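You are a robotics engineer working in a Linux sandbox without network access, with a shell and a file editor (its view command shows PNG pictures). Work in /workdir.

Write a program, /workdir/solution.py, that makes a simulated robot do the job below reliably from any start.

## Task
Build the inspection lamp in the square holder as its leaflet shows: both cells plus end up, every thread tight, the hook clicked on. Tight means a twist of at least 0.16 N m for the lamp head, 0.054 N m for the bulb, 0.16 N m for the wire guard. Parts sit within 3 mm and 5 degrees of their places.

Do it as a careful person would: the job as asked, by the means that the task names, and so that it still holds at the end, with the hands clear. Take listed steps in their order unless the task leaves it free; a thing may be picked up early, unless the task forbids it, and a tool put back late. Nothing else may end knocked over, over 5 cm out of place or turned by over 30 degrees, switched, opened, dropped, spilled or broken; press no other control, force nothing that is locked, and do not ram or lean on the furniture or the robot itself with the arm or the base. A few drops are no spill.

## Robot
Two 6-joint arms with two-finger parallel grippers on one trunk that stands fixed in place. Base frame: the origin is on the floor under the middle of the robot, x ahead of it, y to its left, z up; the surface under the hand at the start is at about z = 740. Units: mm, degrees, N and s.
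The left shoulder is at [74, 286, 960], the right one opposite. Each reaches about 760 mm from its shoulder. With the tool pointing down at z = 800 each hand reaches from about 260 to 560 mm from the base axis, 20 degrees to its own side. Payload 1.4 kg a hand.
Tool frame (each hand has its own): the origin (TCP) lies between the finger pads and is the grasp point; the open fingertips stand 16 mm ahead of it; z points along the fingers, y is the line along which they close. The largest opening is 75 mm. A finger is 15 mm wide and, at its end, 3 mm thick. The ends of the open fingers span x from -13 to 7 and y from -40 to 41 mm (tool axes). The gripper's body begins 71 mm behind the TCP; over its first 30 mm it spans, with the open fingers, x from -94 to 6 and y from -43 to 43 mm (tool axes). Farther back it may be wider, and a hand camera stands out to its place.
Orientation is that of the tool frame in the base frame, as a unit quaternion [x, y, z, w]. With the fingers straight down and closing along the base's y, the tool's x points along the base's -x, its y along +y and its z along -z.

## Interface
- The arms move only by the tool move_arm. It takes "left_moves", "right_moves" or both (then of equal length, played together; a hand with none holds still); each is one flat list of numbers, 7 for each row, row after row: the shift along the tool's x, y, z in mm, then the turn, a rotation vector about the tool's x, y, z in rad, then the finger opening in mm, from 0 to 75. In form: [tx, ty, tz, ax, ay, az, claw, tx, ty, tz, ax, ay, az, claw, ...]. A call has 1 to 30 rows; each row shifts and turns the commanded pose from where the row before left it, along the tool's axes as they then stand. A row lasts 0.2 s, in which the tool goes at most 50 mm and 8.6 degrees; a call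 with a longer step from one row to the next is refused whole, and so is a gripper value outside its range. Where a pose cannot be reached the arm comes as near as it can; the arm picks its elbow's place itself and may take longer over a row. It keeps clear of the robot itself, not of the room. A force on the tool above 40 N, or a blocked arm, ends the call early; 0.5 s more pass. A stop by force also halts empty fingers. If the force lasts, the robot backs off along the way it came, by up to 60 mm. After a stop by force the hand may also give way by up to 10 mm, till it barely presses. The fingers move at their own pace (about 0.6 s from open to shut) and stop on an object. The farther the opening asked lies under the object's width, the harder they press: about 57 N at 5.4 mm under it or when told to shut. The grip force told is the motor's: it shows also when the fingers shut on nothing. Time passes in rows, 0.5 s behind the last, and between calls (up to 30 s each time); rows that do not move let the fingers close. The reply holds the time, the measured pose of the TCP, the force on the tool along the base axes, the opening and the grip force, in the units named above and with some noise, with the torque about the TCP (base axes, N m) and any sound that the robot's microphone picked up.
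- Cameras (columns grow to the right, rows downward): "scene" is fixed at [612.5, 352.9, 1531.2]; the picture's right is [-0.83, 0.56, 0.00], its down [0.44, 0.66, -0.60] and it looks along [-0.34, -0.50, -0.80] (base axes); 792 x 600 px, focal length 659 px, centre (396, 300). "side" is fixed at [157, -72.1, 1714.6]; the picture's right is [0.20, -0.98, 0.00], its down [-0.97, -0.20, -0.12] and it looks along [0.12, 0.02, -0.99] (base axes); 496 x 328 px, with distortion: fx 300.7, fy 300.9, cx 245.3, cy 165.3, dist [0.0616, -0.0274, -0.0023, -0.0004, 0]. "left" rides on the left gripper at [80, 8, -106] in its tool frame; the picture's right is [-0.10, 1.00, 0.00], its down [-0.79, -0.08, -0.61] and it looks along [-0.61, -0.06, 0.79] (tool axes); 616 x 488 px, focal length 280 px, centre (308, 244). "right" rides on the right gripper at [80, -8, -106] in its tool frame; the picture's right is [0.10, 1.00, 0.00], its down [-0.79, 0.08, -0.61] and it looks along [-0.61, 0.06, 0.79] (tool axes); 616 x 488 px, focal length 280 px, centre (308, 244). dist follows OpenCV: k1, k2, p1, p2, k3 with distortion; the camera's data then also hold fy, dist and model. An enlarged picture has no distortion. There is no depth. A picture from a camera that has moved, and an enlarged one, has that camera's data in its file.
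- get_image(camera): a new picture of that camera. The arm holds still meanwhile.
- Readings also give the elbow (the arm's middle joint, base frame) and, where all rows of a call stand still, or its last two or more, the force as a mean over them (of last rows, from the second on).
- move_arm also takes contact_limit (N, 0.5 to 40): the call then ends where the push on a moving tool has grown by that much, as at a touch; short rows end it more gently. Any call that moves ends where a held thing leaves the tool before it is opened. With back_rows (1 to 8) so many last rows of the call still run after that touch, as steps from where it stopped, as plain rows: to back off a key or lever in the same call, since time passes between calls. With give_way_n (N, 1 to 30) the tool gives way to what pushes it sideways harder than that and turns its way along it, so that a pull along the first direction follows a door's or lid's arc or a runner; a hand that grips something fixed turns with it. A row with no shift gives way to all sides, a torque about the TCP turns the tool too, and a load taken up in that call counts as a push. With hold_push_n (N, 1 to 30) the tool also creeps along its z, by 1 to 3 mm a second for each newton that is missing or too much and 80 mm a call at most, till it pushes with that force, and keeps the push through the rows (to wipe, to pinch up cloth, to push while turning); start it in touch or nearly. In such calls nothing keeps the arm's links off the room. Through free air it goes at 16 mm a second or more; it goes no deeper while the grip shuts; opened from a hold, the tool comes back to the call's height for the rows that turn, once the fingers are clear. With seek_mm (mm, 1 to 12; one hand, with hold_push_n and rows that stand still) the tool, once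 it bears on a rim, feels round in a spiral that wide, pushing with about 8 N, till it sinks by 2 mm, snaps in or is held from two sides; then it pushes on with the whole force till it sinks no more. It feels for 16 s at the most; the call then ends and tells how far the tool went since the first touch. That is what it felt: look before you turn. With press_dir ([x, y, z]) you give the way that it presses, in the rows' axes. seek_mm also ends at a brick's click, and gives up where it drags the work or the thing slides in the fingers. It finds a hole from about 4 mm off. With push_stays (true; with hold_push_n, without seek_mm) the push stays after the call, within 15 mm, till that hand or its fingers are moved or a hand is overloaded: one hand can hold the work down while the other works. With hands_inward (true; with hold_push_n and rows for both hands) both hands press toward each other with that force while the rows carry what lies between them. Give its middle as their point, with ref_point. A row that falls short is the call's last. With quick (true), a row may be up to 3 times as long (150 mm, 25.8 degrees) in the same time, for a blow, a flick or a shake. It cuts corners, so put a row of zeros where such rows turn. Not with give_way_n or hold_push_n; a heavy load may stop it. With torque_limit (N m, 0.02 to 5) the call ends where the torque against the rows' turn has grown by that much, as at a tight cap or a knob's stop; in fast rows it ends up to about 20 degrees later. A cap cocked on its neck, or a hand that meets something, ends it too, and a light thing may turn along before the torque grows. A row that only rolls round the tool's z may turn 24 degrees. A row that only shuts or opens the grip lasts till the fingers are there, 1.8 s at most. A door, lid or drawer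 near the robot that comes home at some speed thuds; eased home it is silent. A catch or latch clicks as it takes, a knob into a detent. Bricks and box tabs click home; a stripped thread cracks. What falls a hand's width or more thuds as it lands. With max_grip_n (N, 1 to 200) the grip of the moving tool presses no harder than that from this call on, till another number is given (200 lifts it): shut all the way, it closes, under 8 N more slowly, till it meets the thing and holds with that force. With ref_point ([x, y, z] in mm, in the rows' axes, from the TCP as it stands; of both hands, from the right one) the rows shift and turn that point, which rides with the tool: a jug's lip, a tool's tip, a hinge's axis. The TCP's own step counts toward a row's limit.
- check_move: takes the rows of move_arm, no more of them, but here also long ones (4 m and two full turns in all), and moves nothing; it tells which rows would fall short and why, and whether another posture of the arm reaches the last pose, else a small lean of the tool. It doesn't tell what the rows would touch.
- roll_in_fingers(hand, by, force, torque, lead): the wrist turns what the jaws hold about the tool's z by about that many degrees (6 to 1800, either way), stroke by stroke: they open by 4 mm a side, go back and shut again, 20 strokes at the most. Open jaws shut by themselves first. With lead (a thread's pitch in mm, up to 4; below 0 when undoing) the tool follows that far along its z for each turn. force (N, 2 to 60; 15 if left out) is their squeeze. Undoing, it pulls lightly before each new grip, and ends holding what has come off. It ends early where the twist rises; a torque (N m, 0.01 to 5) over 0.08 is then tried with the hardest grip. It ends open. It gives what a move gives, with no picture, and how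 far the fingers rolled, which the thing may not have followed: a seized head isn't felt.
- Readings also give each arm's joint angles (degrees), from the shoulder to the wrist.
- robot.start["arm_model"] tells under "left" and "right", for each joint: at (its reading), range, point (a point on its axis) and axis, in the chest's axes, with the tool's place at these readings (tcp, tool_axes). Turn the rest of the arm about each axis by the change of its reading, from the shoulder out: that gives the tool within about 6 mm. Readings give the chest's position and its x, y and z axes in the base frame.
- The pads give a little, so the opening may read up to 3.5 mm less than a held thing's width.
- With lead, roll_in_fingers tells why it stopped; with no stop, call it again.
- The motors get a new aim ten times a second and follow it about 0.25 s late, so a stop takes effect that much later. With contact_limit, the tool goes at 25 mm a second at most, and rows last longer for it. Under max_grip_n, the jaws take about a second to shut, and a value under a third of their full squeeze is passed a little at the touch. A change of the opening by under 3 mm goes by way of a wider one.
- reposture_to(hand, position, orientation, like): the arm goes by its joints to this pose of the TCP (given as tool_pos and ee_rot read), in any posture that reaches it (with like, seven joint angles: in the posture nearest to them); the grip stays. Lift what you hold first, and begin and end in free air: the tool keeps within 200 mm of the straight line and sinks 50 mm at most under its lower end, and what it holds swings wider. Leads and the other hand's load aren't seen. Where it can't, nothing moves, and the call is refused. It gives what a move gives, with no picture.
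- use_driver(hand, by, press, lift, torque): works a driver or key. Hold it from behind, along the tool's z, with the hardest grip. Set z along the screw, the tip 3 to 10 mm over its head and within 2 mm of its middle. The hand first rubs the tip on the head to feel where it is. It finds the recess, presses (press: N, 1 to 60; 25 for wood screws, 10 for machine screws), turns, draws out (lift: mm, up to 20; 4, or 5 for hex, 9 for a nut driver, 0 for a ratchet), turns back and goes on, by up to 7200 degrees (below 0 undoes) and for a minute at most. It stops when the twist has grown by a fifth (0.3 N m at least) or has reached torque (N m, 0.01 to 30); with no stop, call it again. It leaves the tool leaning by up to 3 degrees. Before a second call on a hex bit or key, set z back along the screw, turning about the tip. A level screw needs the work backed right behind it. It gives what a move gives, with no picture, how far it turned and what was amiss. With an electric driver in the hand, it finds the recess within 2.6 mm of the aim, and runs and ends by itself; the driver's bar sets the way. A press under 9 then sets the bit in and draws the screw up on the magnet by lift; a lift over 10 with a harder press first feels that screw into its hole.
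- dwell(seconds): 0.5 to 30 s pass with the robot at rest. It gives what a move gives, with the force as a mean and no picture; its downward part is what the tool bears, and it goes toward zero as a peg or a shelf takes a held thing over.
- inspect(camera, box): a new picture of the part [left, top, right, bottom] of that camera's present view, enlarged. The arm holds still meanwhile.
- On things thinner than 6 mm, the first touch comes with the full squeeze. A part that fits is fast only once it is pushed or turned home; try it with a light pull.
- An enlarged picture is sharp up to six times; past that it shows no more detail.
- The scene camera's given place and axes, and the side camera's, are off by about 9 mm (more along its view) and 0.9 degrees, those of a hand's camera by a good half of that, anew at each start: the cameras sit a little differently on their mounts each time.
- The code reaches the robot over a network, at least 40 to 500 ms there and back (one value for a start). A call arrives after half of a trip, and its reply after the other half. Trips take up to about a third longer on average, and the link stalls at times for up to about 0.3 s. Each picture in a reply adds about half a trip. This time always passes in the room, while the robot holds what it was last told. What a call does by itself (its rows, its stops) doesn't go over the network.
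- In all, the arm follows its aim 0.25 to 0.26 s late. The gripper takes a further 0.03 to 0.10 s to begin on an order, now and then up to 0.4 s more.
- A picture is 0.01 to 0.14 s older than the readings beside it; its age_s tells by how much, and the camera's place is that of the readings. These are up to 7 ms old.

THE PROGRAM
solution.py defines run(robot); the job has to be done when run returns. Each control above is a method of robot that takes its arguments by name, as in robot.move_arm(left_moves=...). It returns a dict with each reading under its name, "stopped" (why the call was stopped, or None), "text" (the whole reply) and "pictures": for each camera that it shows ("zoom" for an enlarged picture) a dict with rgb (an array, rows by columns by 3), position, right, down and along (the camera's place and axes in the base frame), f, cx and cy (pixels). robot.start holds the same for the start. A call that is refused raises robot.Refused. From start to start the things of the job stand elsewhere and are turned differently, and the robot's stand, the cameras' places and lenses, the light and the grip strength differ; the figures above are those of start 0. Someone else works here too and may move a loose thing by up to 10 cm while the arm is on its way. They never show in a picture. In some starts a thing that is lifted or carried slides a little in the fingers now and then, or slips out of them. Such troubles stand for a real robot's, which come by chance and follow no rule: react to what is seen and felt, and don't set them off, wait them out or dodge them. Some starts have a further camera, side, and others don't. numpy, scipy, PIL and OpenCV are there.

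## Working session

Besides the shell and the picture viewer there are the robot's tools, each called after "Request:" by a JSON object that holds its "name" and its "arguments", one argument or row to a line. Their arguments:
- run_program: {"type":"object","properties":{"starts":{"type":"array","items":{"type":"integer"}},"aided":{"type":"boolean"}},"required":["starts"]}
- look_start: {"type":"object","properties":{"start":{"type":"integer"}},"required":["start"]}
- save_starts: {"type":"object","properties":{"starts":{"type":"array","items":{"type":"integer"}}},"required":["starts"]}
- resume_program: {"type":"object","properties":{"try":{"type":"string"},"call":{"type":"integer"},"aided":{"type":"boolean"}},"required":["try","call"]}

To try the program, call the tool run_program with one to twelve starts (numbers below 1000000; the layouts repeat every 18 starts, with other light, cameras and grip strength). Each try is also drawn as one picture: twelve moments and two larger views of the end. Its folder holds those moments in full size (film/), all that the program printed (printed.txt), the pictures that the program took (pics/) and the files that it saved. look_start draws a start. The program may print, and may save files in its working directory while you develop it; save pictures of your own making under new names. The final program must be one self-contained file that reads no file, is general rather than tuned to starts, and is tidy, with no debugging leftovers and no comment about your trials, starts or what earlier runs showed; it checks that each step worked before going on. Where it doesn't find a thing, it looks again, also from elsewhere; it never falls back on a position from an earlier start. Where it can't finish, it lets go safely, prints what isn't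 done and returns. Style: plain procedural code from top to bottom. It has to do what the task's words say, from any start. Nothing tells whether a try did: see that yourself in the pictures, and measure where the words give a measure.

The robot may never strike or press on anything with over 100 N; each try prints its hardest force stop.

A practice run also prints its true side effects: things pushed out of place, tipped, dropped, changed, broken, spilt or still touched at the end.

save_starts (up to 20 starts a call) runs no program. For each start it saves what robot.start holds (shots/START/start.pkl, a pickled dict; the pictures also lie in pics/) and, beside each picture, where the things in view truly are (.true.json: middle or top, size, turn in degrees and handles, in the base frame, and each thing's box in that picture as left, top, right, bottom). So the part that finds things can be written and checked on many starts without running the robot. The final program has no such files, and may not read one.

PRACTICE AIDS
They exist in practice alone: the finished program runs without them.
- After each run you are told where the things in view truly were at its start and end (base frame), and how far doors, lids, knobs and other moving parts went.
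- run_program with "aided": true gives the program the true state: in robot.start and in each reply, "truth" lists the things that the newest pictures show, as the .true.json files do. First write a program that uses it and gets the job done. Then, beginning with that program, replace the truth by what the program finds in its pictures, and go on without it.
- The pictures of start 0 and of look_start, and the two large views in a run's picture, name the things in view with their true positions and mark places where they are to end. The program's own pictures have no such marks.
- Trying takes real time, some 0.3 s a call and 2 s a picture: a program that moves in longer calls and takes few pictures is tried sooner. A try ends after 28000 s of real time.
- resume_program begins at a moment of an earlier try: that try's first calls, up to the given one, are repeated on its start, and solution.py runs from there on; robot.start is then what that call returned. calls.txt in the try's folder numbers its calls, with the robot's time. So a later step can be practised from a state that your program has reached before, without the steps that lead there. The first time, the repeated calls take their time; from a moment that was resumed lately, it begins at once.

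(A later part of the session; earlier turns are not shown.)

View /workdir/pics/m0.png

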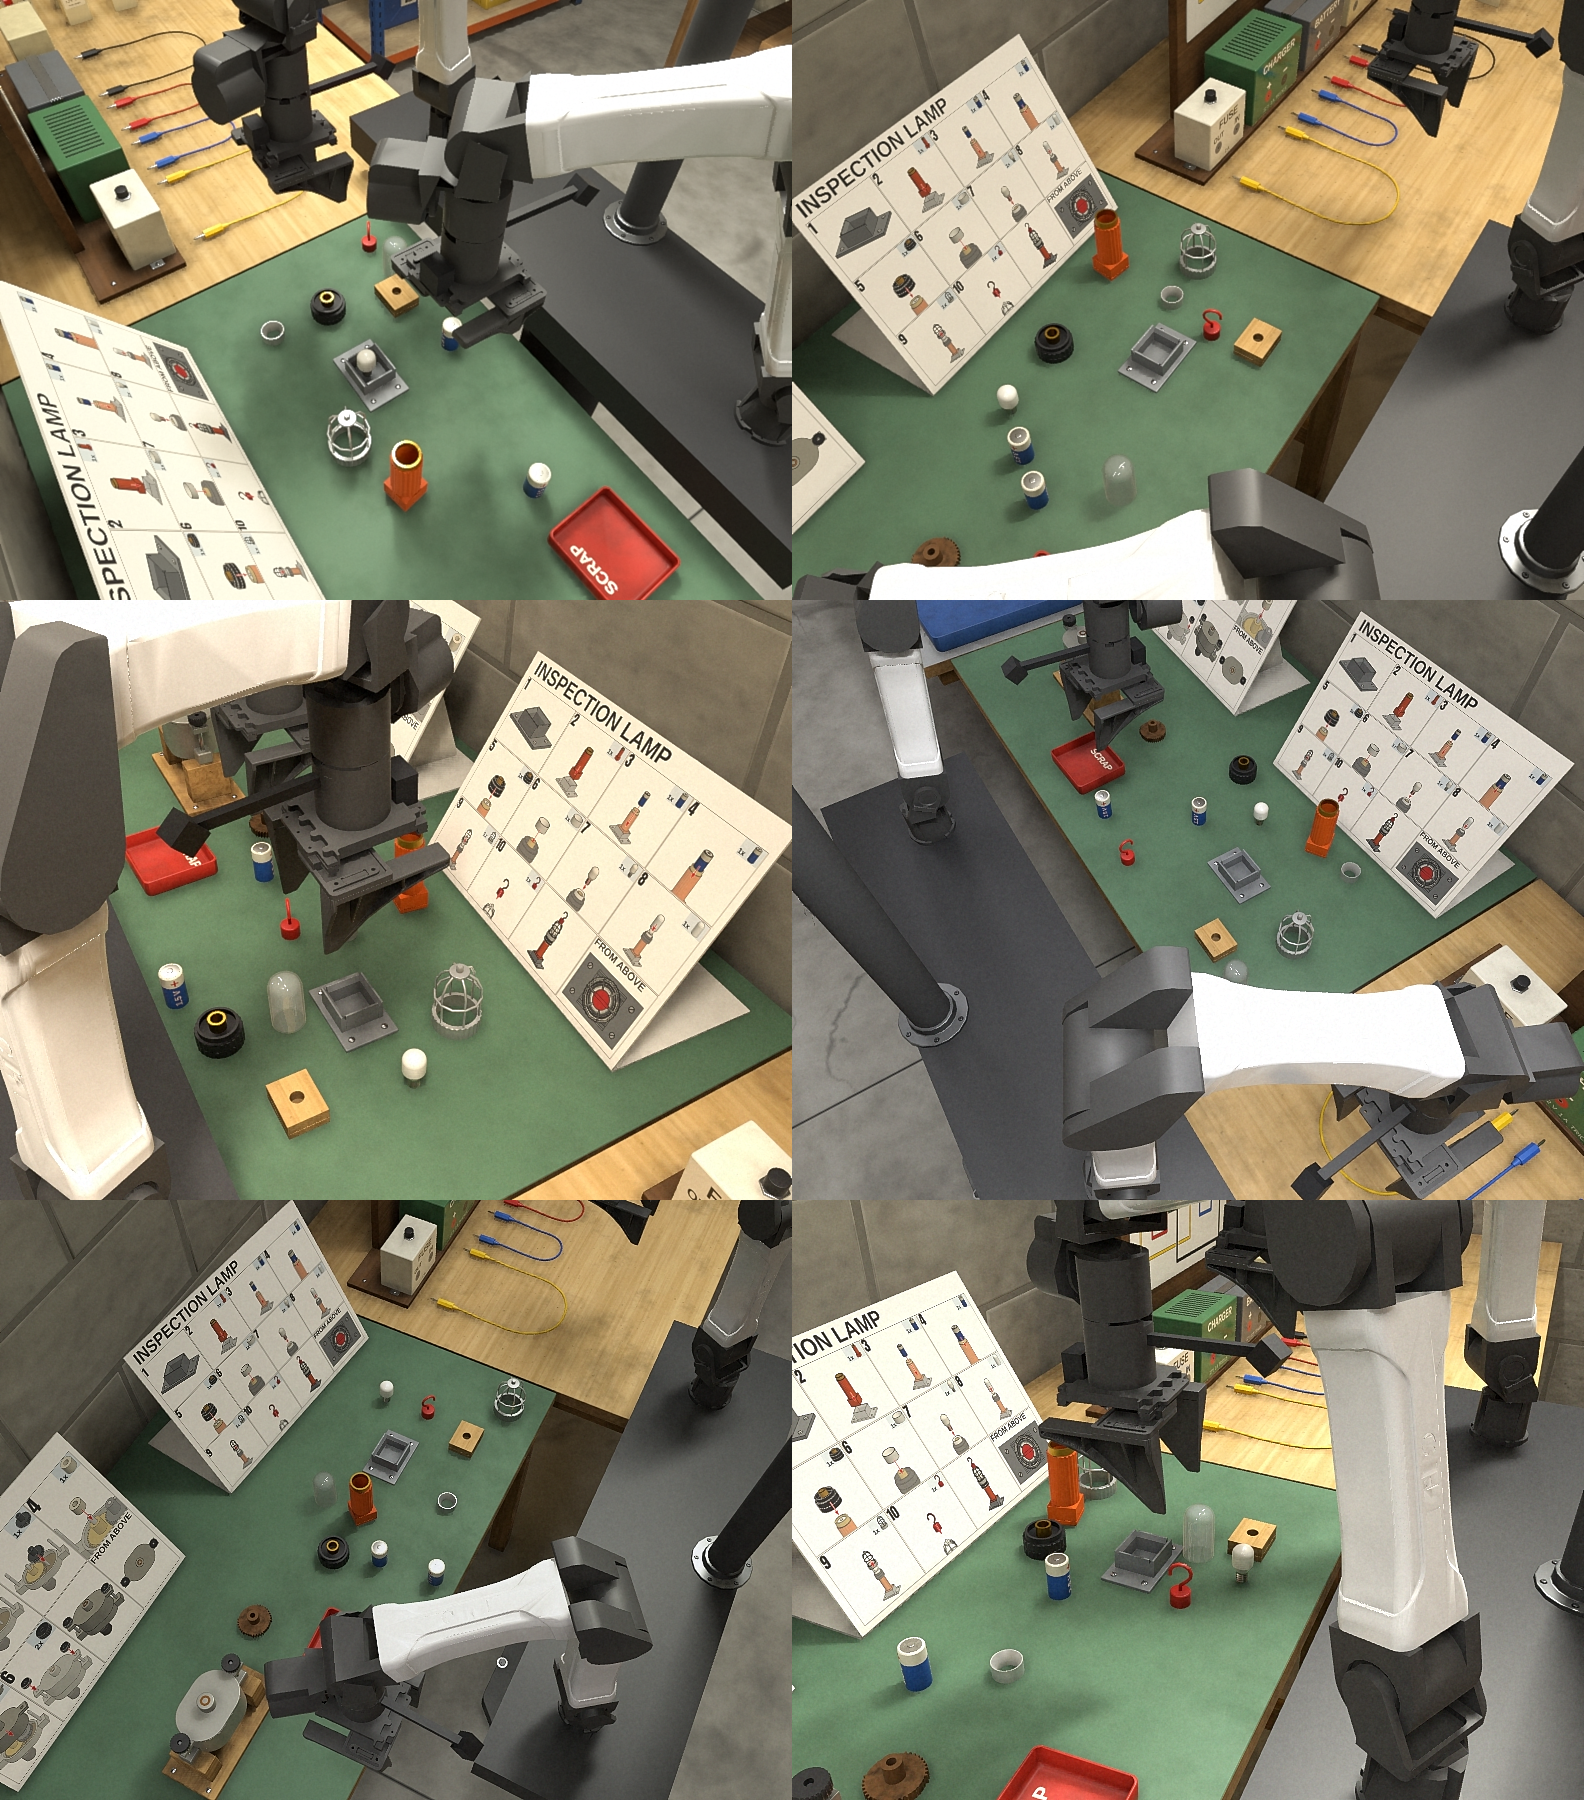

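View /workdir/pics/m1.png

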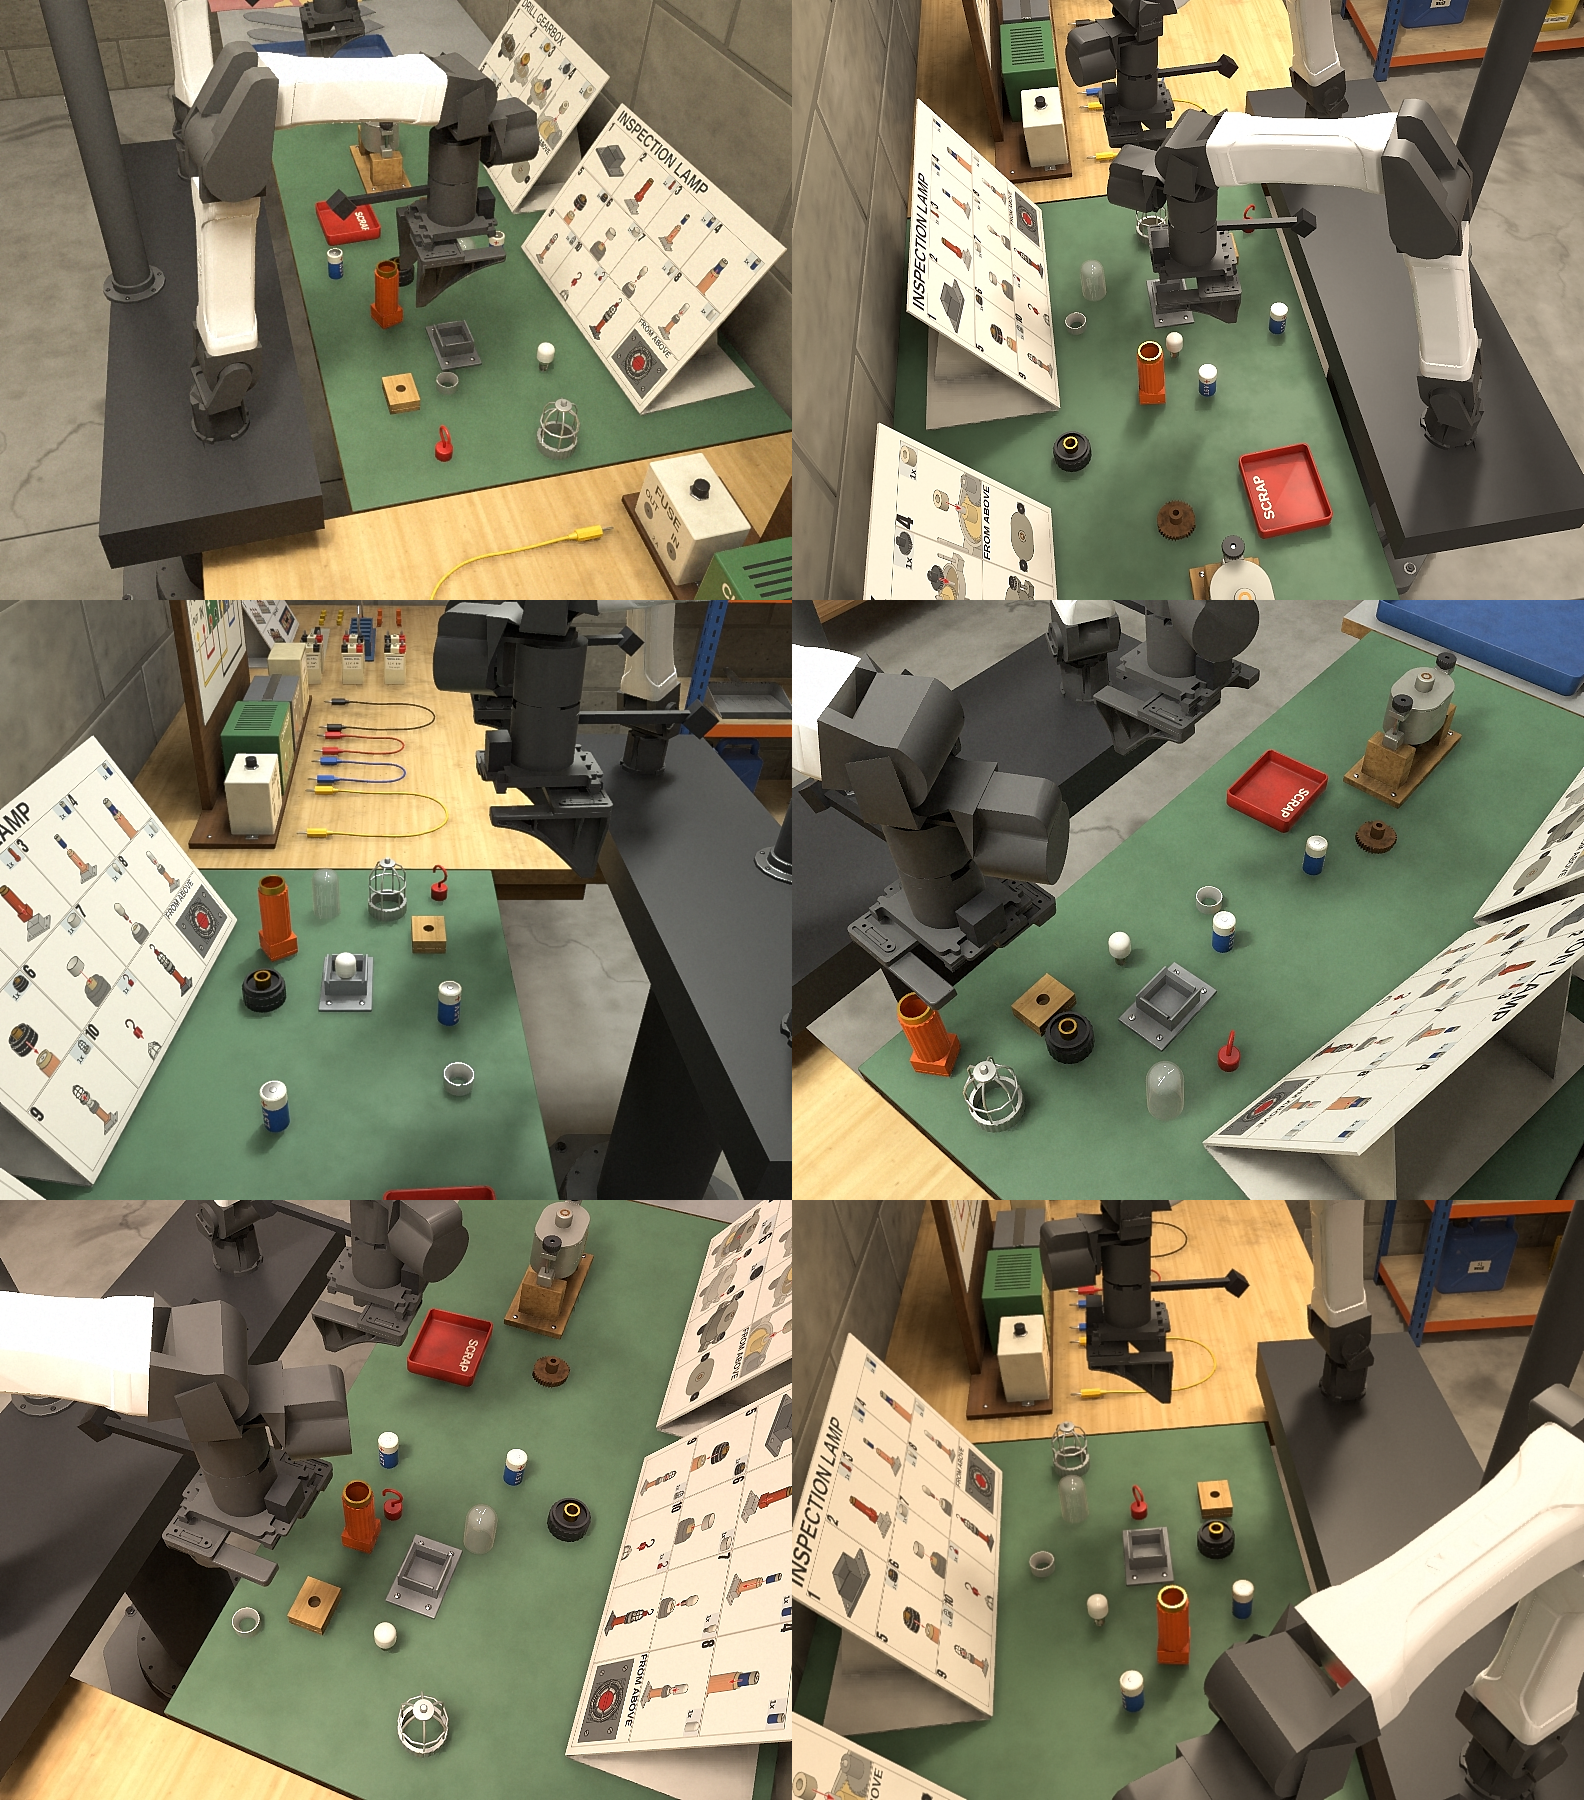

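View /workdir/pics/m2.png

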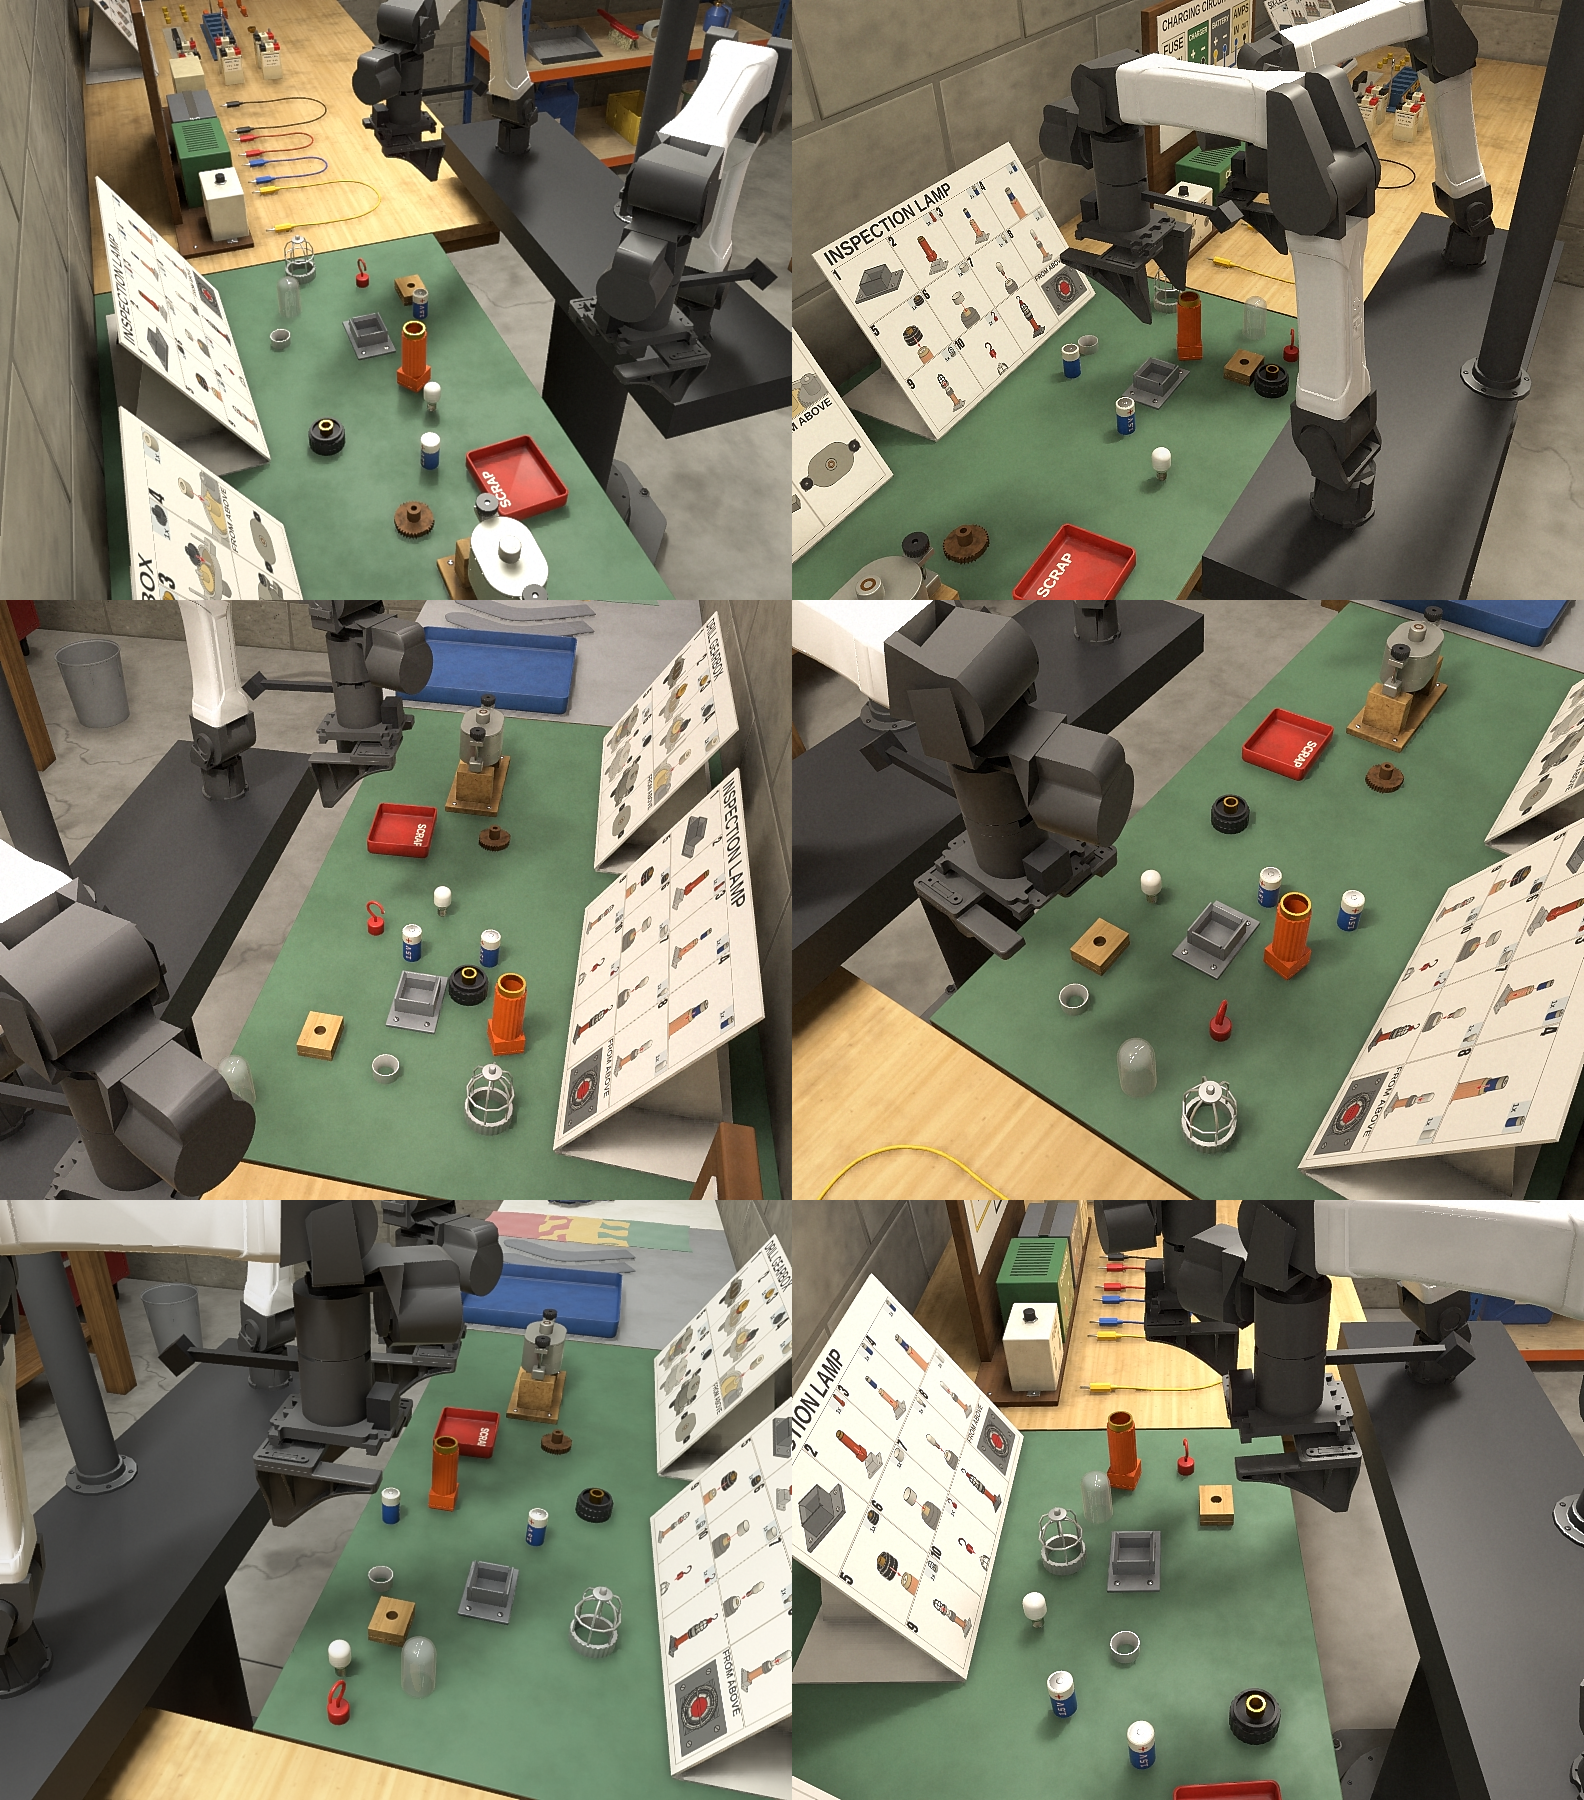

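```bash
cd /workdir; cat > tab.py <<'E'
import json,glob,pickle,numpy as np
names=['lamp handle','dry cell','lamp head','reflector','bulb','lamp globe','wire guard','swivel hook','lamp leaflet','red scrap tray']
for s in range(18):
    T={}
    for f in glob.glob(f'shots/{s}/pics/*.true.json'):
        for t in json.load(open(f))['things']:
            T[(t['name'],tuple(t['centre']))]=t
    d=pickle.load(open(f'shots/{s}/start.pkl','rb'))
    print('S',s,'L',d['left_tool_pos'],'R',d['right_tool_pos'],'chest',d['chest position'],list(d['pictures']),'scene',d['pictures']['scene']['position'],d['pictures']['scene']['f'],d['pictures']['left']['f'],d['pictures']['left']['rgb'].shape, 'dist' in d['pictures']['scene'],'dist' in d['pictures']['left'])
    print('   ',' | '.join(f"{k[0].split()[-1]} {int(k[1][0])},{int(k[1][1])},{int(k[1][2])} y{int(t['yaw'])}"+(f" t{t['tilt']}" if t['tilt'] else '') for n in names for k,t in T.items() if k[0]==n))
E
python3 tab.py
```

```text
S 0 L [268.4, 48.5, 964.9] R [321.3, -225.7, 964.5] chest [-0.1, 0.0, 960.0] ['scene', 'right', 'left', 'side'] scene [ 612.5  352.9 1531.2] 658.6 279.7 (488, 616, 3) False False
    handle 419,104,794 y10 | cell 286,190,765 y165 | cell 242,-40,765 y84 | head 357,-187,758 y163 | reflector 446,-193,748 y178 | bulb 369,-62,770 y43 | globe 230,-199,774 y-81 | guard 445,16,783 y-174 | hook 237,-263,767 y57 | leaflet 659,-32,873 y-91 | tray 265,300,752 y-87
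S 1 L [260.4, 467.3, 962.9] R [263.7, -459.0, 984.7] chest [0.0, 0.1, 960.1] ['scene', 'right', 'left', 'side'] scene [  72.2  479.6 1647.1] 824.2 279.7 (488, 616, 3) False False
    handle 615,-159,794 y-99 | cell 467,193,765 y132 | cell 520,156,765 y-168 | head 592,4,758 y-125 | reflector 504,-155,748 y143 | bulb 576,114,765 y-117 | globe 390,130,774 y169 | guard 510,-233,783 y78 | hook 424,-134,767 y23 | tray 365,300,752 y-87
S 2 L [320.1, 98.4, 964.3] R [293.0, -159.3, 999.7] chest [0.1, 0.1, 960.1] ['scene', 'right', 'left', 'side'] scene [ 100.2 -629.3 1433.6] 824.2 279.7 (488, 616, 3) False False
    handle 512,73,794 y173 | cell 368,212,765 y-126 | cell 198,49,765 y-1 | head 222,-28,758 y168 | reflector 414,61,748 y21 | bulb 376,-179,765 y-60 | globe 298,-37,774 y-79 | guard 460,-126,783 y-45 | hook 355,92,767 y71 | leaflet 671,-59,873 y-93 | tray 265,300,752 y-87
S 3 L [315.6, 234.7, 989.4] R [288.9, -423.1, 963.8] chest [0.0, 0.1, 960.1] ['scene', 'right', 'left', 'side'] scene [  58.7 -462.3 1652.1] 658.4 279.7 (488, 616, 3) False False
    handle 616,17,794 y124 | cell 473,178,765 y125 | cell 337,282,765 y-18 | head 602,229,758 y12 | reflector 624,-58,748 y-37 | bulb 560,115,765 y-147 | globe 343,-129,774 y108 | guard 463,-116,783 y-123 | hook 322,167,767 y-174 | tray 365,400,752 y-87
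S 4 L [253.8, 471.3, 964.3] R [269.0, -451.9, 1018.1] chest [0.1, -0.0, 960.0] ['scene', 'right', 'left', 'side'] scene [ 142.7  701.3 1963.6] 824.2 279.7 (488, 616, 3) False False
    handle 505,114,794 y-39 | cell 439,179,765 y102 | cell 342,167,765 y-22 | head 511,205,758 y-2 | reflector 385,33,748 y121 | bulb 580,-119,765 y-171 | globe 577,115,774 y-115 | guard 371,-201,783 y2 | hook 498,-125,767 y55 | tray 415,350,752 y-87
S 5 L [307.2, 129.3, 964.6] R [291.3, -162.9, 1023.8] chest [-0.1, -0.1, 960.2] ['scene', 'right', 'left', 'side'] scene [  48.3  691.6 1321.9] 805.5 279.7 (488, 616, 3) False False
    handle 553,-60,794 y105 | cell 528,260,765 y-35 | cell 477,81,765 y101 | head 540,11,758 y-91 | reflector 457,212,748 y93 | bulb 297,-28,765 y-23 | globe 364,-57,774 y55 | guard 552,-140,783 y-77 | hook 346,38,767 y-167 | leaflet 722,27,873 y-89 | tray 315,350,752 y-87
S 6 L [290.2, 421.9, 995.9] R [312.9, -240.3, 996.6] chest [-0.1, 0.1, 959.9] ['scene', 'right', 'left', 'side'] scene [ 115.2 -995.1 1608.8] 824.2 279.7 (488, 616, 3) False False
    handle 328,-26,794 y-160 | cell 553,98,765 y-24 | cell 268,108,765 y45 | head 373,77,758 y108 | reflector 382,-193,748 y151 | bulb 534,-188,765 y56 | globe 485,71,774 y-111 | guard 498,-331,783 y72 | hook 343,-315,767 y102 | tray 315,250,752 y-87
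S 7 L [313.0, 114.9, 964.7] R [346.6, -187.1, 964.1] chest [-0.0, -0.0, 959.9] ['scene', 'right', 'left', 'side'] scene [ 481.1  789.1 1769.6] 824.2 279.7 (488, 616, 3) False False
    handle 417,110,794 y83 | cell 336,116,765 y164 | cell 206,20,765 y28 | head 542,193,758 y48 | reflector 518,-36,748 y-107 | bulb 374,46,765 y-161 | globe 483,-102,774 y19 | guard 371,-218,783 y-75 | hook 204,-203,767 y37 | leaflet 652,-94,873 y-89 | tray 265,300,752 y-87
S 8 L [281.6, 179.7, 1001.2] R [265.5, -70.0, 994.5] chest [0.0, -0.1, 960.0] ['scene', 'right', 'left', 'side'] scene [ 451.   802.2 1358.8] 745.8 279.7 (488, 616, 3) False False
    handle 608,22,794 y121 | cell 576,301,765 y142 | cell 392,151,765 y-137 | head 614,115,758 y149 | reflector 388,251,748 y9 | bulb 515,100,770 y75 | globe 551,-67,774 y129 | guard 465,-70,783 y72 | hook 390,-105,767 y133 | tray 415,450,752 y-87
S 9 L [295.3, 157.5, 1012.4] R [304.1, -136.2, 964.7] chest [0.0, 0.1, 959.9] ['scene', 'right', 'left', 'side'] scene [ 723.  -332.4 1532.4] 817.7 279.7 (488, 616, 3) False False
    handle 266,-167,794 y120 | cell 427,319,765 y114 | cell 411,148,765 y-94 | head 362,-63,758 y-63 | reflector 360,187,748 y93 | bulb 333,52,765 y-117 | globe 488,-53,774 y54 | guard 356,-165,783 y-171 | hook 510,27,767 y115 | leaflet 682,122,873 y-102 | tray 315,400,752 y-87
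S 10 L [298.4, 150.0, 964.8] R [303.8, -137.2, 964.4] chest [-0.0, 0.0, 960.1] ['scene', 'right', 'left', 'side'] scene [ 618.  -421.3 1594.4] 778.7 279.7 (488, 616, 3) False False
    handle 372,10,794 y3 | cell 521,170,765 y-137 | cell 357,134,765 y157 | head 607,127,758 y136 | reflector 294,-150,748 y-80 | bulb 456,-112,765 y-26 | globe 510,62,774 y15 | guard 532,-189,783 y-6 | hook 394,61,767 y3 | tray 365,350,752 y-87
S 11 L [291.6, 417.8, 962.8] R [328.3, -218.2, 964.2] chest [-0.0, 0.1, 959.9] ['scene', 'right', 'left', 'side'] scene [ 383.3  633.  1585.6] 824.2 279.7 (488, 616, 3) False False
    handle 344,50,794 y81 | cell 399,116,765 y122 | cell 251,-2,765 y-85 | head 269,-120,758 y99 | reflector 507,-106,748 y-143 | bulb 434,-5,765 y-90 | globe 462,-204,774 y-56 | guard 465,-307,783 y-47 | hook 371,-193,767 y-63 | leaflet 662,-89,873 y-89 | tray 265,250,752 y-87
S 12 L [245.7, 481.0, 989.5] R [313.1, -114.4, 964.3] chest [0.1, 0.1, 959.9] ['scene', 'right', 'left', 'side'] scene [ 733.3 1044.8 1613.2] 824.2 279.7 (488, 616, 3) False False
    handle 429,165,794 y-54 | cell 461,327,765 y108 | cell 364,10,765 y-5 | head 587,245,758 y127 | reflector 605,6,748 y179 | bulb 422,229,765 y-72 | globe 573,-72,774 y41 | guard 532,-169,783 y164 | hook 432,-109,767 y-75 | tray 365,400,752 y-87
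S 13 L [309.9, 244.5, 1022.4] R [267.2, -60.6, 964.0] chest [0.1, 0.2, 960.1] ['scene', 'right', 'left', 'side'] scene [ -96.9  951.7 1537.5] 824.2 279.7 (488, 616, 3) False False
    handle 408,-4,794 y-57 | cell 544,126,765 y-53 | cell 404,196,765 y-116 | head 258,15,758 y-97 | reflector 558,60,748 y101 | bulb 312,257,765 y-23 | globe 339,-104,774 y177 | guard 505,-114,783 y-75 | hook 260,-69,767 y115 | tray 315,450,752 y-87
S 14 L [284.2, 172.3, 988.7] R [286.0, -427.2, 984.1] chest [-0.1, 0.1, 960.2] ['scene', 'right', 'left', 'side'] scene [ 567.  -692.5 1543.4] 824.2 279.7 (488, 616, 3) False False
    handle 535,-5,794 y-160 | cell 389,124,765 y171 | cell 495,136,765 y128 | head 476,73,758 y-83 | reflector 401,-81,748 y-158 | bulb 414,219,765 y-133 | globe 241,-155,774 y168 | guard 529,-115,783 y-152 | hook 327,166,767 y167 | tray 315,400,752 y-87
S 15 L [274.8, 443.3, 997.3] R [361.7, -221.0, 964.2] chest [-0.1, 0.2, 960.1] ['scene', 'right', 'left', 'side'] scene [ 732.1 -491.2 1459. ] 764.8 279.7 (488, 616, 3) False False
    handle 551,5,794 y76 | cell 585,99,765 y-141 | cell 486,78,765 y158 | head 372,173,758 y0 | reflector 380,-173,748 y-45 | bulb 365,-2,765 y-30 | globe 494,-212,774 y38 | guard 583,-214,783 y-162 | hook 535,-115,767 y99 | tray 365,350,752 y-87
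S 16 L [300.5, 144.7, 964.2] R [298.8, -147.9, 1013.6] chest [0.1, 0.1, 960.1] ['scene', 'right', 'left', 'side'] scene [ 520.9 -621.7 1375.1] 705.6 279.7 (488, 616, 3) False False
    handle 366,211,794 y1 | cell 509,160,765 y-36 | cell 301,153,765 y-84 | head 585,248,758 y-89 | reflector 325,20,748 y-160 | bulb 323,-134,765 y83 | globe 412,-125,774 y164 | guard 597,-8,783 y-102 | hook 340,-189,767 y71 | tray 365,400,752 y-87
S 17 L [267.6, 52.5, 992.5] R [347.0, -188.1, 964.2] chest [-0.0, -0.2, 959.8] ['scene', 'right', 'left', 'side'] scene [ 405.6  574.4 1444.2] 760.6 279.7 (488, 616, 3) False False
    handle 484,-212,794 y-14 | cell 531,145,765 y-1 | cell 448,203,765 y-169 | head 334,166,758 y-149 | reflector 471,75,748 y72 | bulb 573,36,765 y72 | globe 516,-147,774 y-92 | guard 553,-66,783 y167 | hook 399,-233,767 y97 | leaflet 736,-98,873 y-90 | tray 365,300,752 y-87
```

```bash
cd /workdir; cat > solution.py <<'E'
import numpy as np, cv2
def run(robot):
    def save(r,n):
        p=r['pictures']['zoom']; print(n,p['rgb'].shape,p['f'],p['cx'],p['cy'])
        cv2.imwrite(n+'.png',p['rgb'][:,:,::-1])
    r=robot.inspect(camera='scene',box=[0,30,330,400]); save(r,'leaf'); print(r['text'])
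    r=robot.inspect(camera='scene',box=[0,130,170,300]); save(r,'leaf1')
    r=robot.inspect(camera='scene',box=[130,40,300,210]); save(r,'leaf2')
    r=robot.inspect(camera='scene',box=[70,220,240,390]); save(r,'leaf3')
    r=robot.inspect(camera='scene',box=[170,130,340,300]); save(r,'leaf4')
    r=robot.inspect(camera='scene',box=[280,195,450,325]); save(r,'p1')
    r=robot.inspect(camera='scene',box=[320,290,500,410]); save(r,'p2')
    r=robot.inspect(camera='scene',box=[180,310,370,520]); save(r,'p3')
E
```

```text
(no output)
```

Request:
{"name": "run_program", "arguments": {
  "starts": [1],
  "aided": true
}}

```text
start 1: the program ran to its end; ended at 3 s after 8 calls; force stops 0; side effects: none; picture: runs/002_start1/film.png
truly, at the start (base frame, mm): lamp handle middle [615.0, -159.0, 794.0], turned -99.0 degrees; dry cell middle [467.0, 193.0, 765.0], turned 132.0 degrees; dry cell middle [520.0, 156.0, 765.0], turned -168.0 degrees; reflector middle [504.0, -155.0, 748.0], turned 143.0 degrees; lamp globe middle [390.0, 130.0, 774.0], turned 169.0 degrees; lamp head middle [592.0, 4.0, 758.0], turned -125.0 degrees; bulb middle [576.0, 114.0, 765.0], turned -117.0 degrees; wire guard middle [510.0, -233.0, 783.0], turned 78.0 degrees; swivel hook middle [424.0, -134.0, 767.0], turned 23.0 degrees; black thumb nut middle [465.0, 419.0, 876.0], turned -90.0 degrees; gearbox cover middle [465.0, 480.0, 858.0], turned -90.0 degrees; yellow patch lead middle [395.0, -507.0, 743.0]; red scrap tray middle [365.0, 300.0, 752.0], turned -87.0 degrees; yellow banana plug middle [541.0, -429.0, 747.0], turned 90.0 degrees; stripped gear middle [515.0, 315.0, 754.0], turned -90.0 degrees; yellow banana plug middle [541.0, -585.0, 747.0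], turned 90.0 degrees
truly, at the end (base frame, mm): lamp handle middle [615.0, -159.0, 794.0], turned -99.0 degrees; dry cell middle [467.0, 193.0, 765.0], turned 132.0 degrees; dry cell middle [520.0, 156.0, 765.0], turned -168.0 degrees; reflector middle [504.0, -155.0, 748.0], turned 143.0 degrees; lamp globe middle [390.0, 130.0, 774.0], turned 169.0 degrees; lamp head middle [592.0, 4.0, 758.0], turned -125.0 degrees; bulb middle [576.0, 114.0, 765.0], turned -117.0 degrees; wire guard middle [510.0, -233.0, 783.0], turned 78.0 degrees; swivel hook middle [424.0, -134.0, 767.0], turned 23.0 degrees; black thumb nut middle [465.0, 419.0, 876.0], turned -90.0 degrees; gearbox cover middle [465.0, 480.0, 858.0], turned -90.0 degrees; yellow patch lead middle [395.0, -507.0, 743.0]; red scrap tray middle [365.0, 300.0, 752.0], turned -87.0 degrees; yellow banana plug middle [541.0, -429.0, 747.0], turned 90.0 degrees; stripped gear middle [515.0, 315.0, 754.0], turned -90.0 degrees; yellow banana plug middle [541.0, -585.0, 747.0], turned 90.0 degrees
leaf (600, 792, 3) 1336.6 642.2 437.8
1.62 times; it has an f, cx and cy of its own
leaf1 (600, 792, 3) 2909.1 1397.6 600.0
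leaf2 (600, 792, 3) 2909.1 1034.8 917.6
leaf3 (600, 792, 3) 2909.1 1246.6 282.4
leaf4 (600, 792, 3) 2909.1 893.6 600.0
p1 (600, 792, 3) 3804.2 539.1 484.6
p2 (600, 792, 3) 3626.7 334.4 80.0
p3 (600, 792, 3) 2355.0 741.7 -28.6
```

```bash
cd /workdir; ls -R runs | head -60; cat runs/002_start1/calls.txt; cd runs/002_start1; python3 -c "
import cv2,numpy as np,glob
f=lambda n:cv2.imread(glob.glob('**/'+n+'.png',recursive=True)[0])
cv2.imwrite('/workdir/pics/a.png',np.vstack([np.hstack([f('leaf1'),f('leaf2')]),np.hstack([f('leaf3'),f('leaf4')])]))
cv2.imwrite('/workdir/pics/b.png',np.vstack([np.hstack([f('p1'),f('p2')]),np.hstack([f('p3'),f('leaf')])]))
"
```

```text
runs:
002_start1

runs/002_start1:
calls.txt
film
film.png
leaf.png
leaf1.png
leaf2.png
leaf3.png
leaf4.png
p1.png
p2.png
p3.png
pics
printed.txt
solution.py

runs/002_start1/film:
00_0s.png
01_0s.png
02_0s.png
03_0s.png
04_0s.png
05_0s.png
06_3s.png
07_3s.png
08_3s.png
09_3s.png
10_3s.png
11_3s.png

runs/002_start1/pics:
000_left.json
000_left.png
000_right.json
000_right.png
000_scene.json
000_scene.png
000_side.json
000_side.png
001_zoom.json
001_zoom.png
002_zoom.json
002_zoom.png
003_zoom.json
003_zoom.png
004_zoom.json
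004_zoom.png
005_zoom.json
005_zoom.png
006_zoom.json
006_zoom.png
007_zoom.json
007_zoom.png
008_zoom.json
008_zoom.png
1 0.1 s inspect
2 0.5 s inspect
3 0.8 s inspect
4 1.2 s inspect
5 1.5 s inspect
6 1.9 s inspect
7 2.3 s inspect
8 2.6 s inspect
```

View /workdir/pics/a.png

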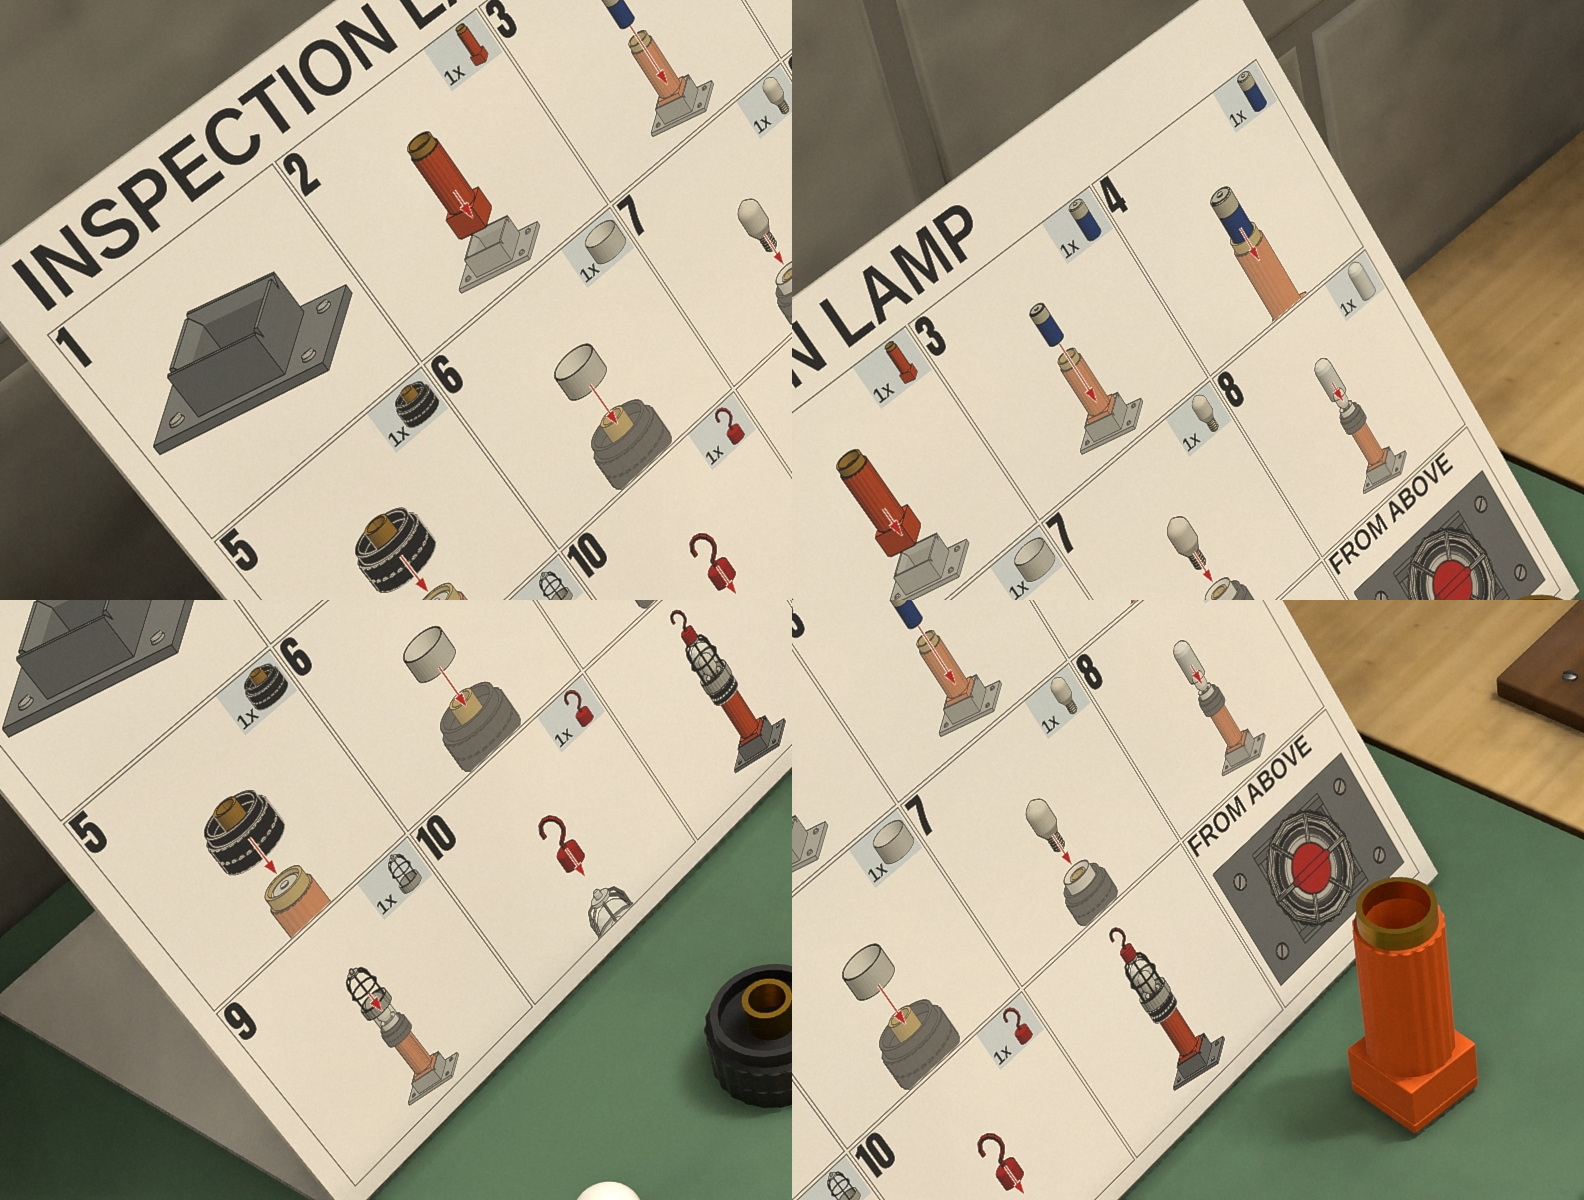

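View /workdir/pics/b.png

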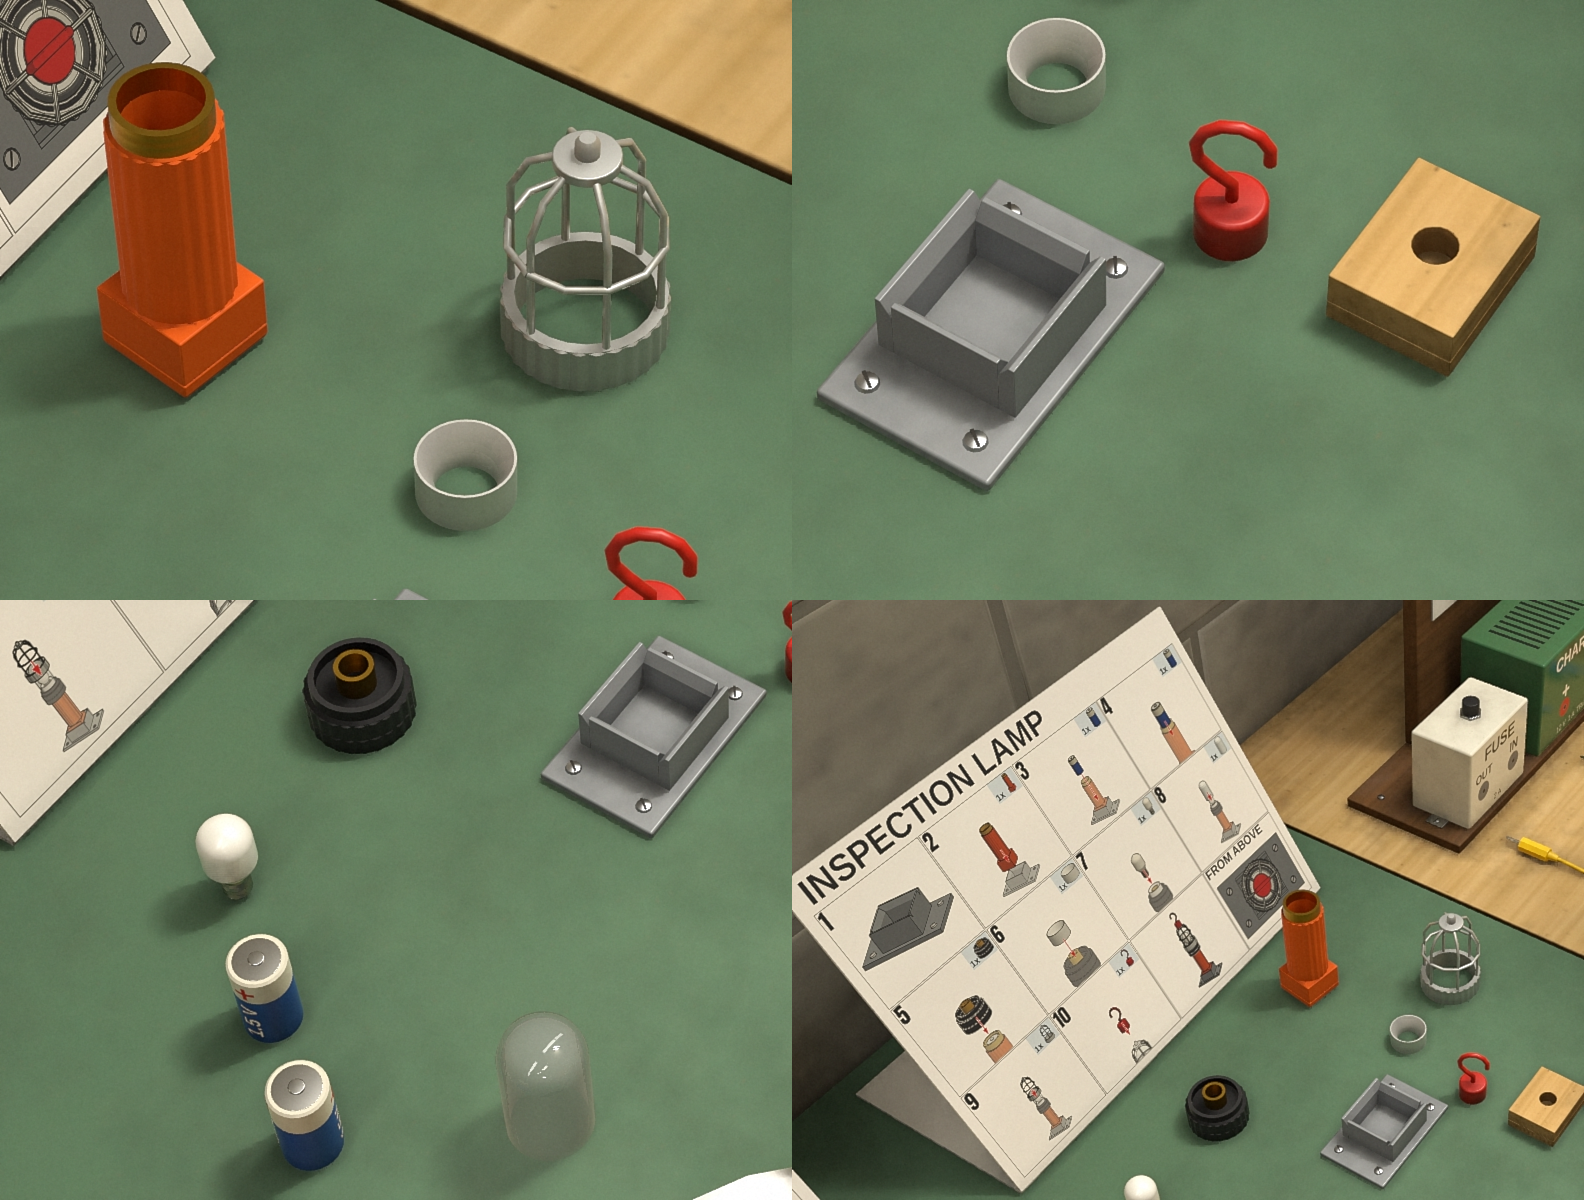

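View /workdir/runs/002_start1/film.png

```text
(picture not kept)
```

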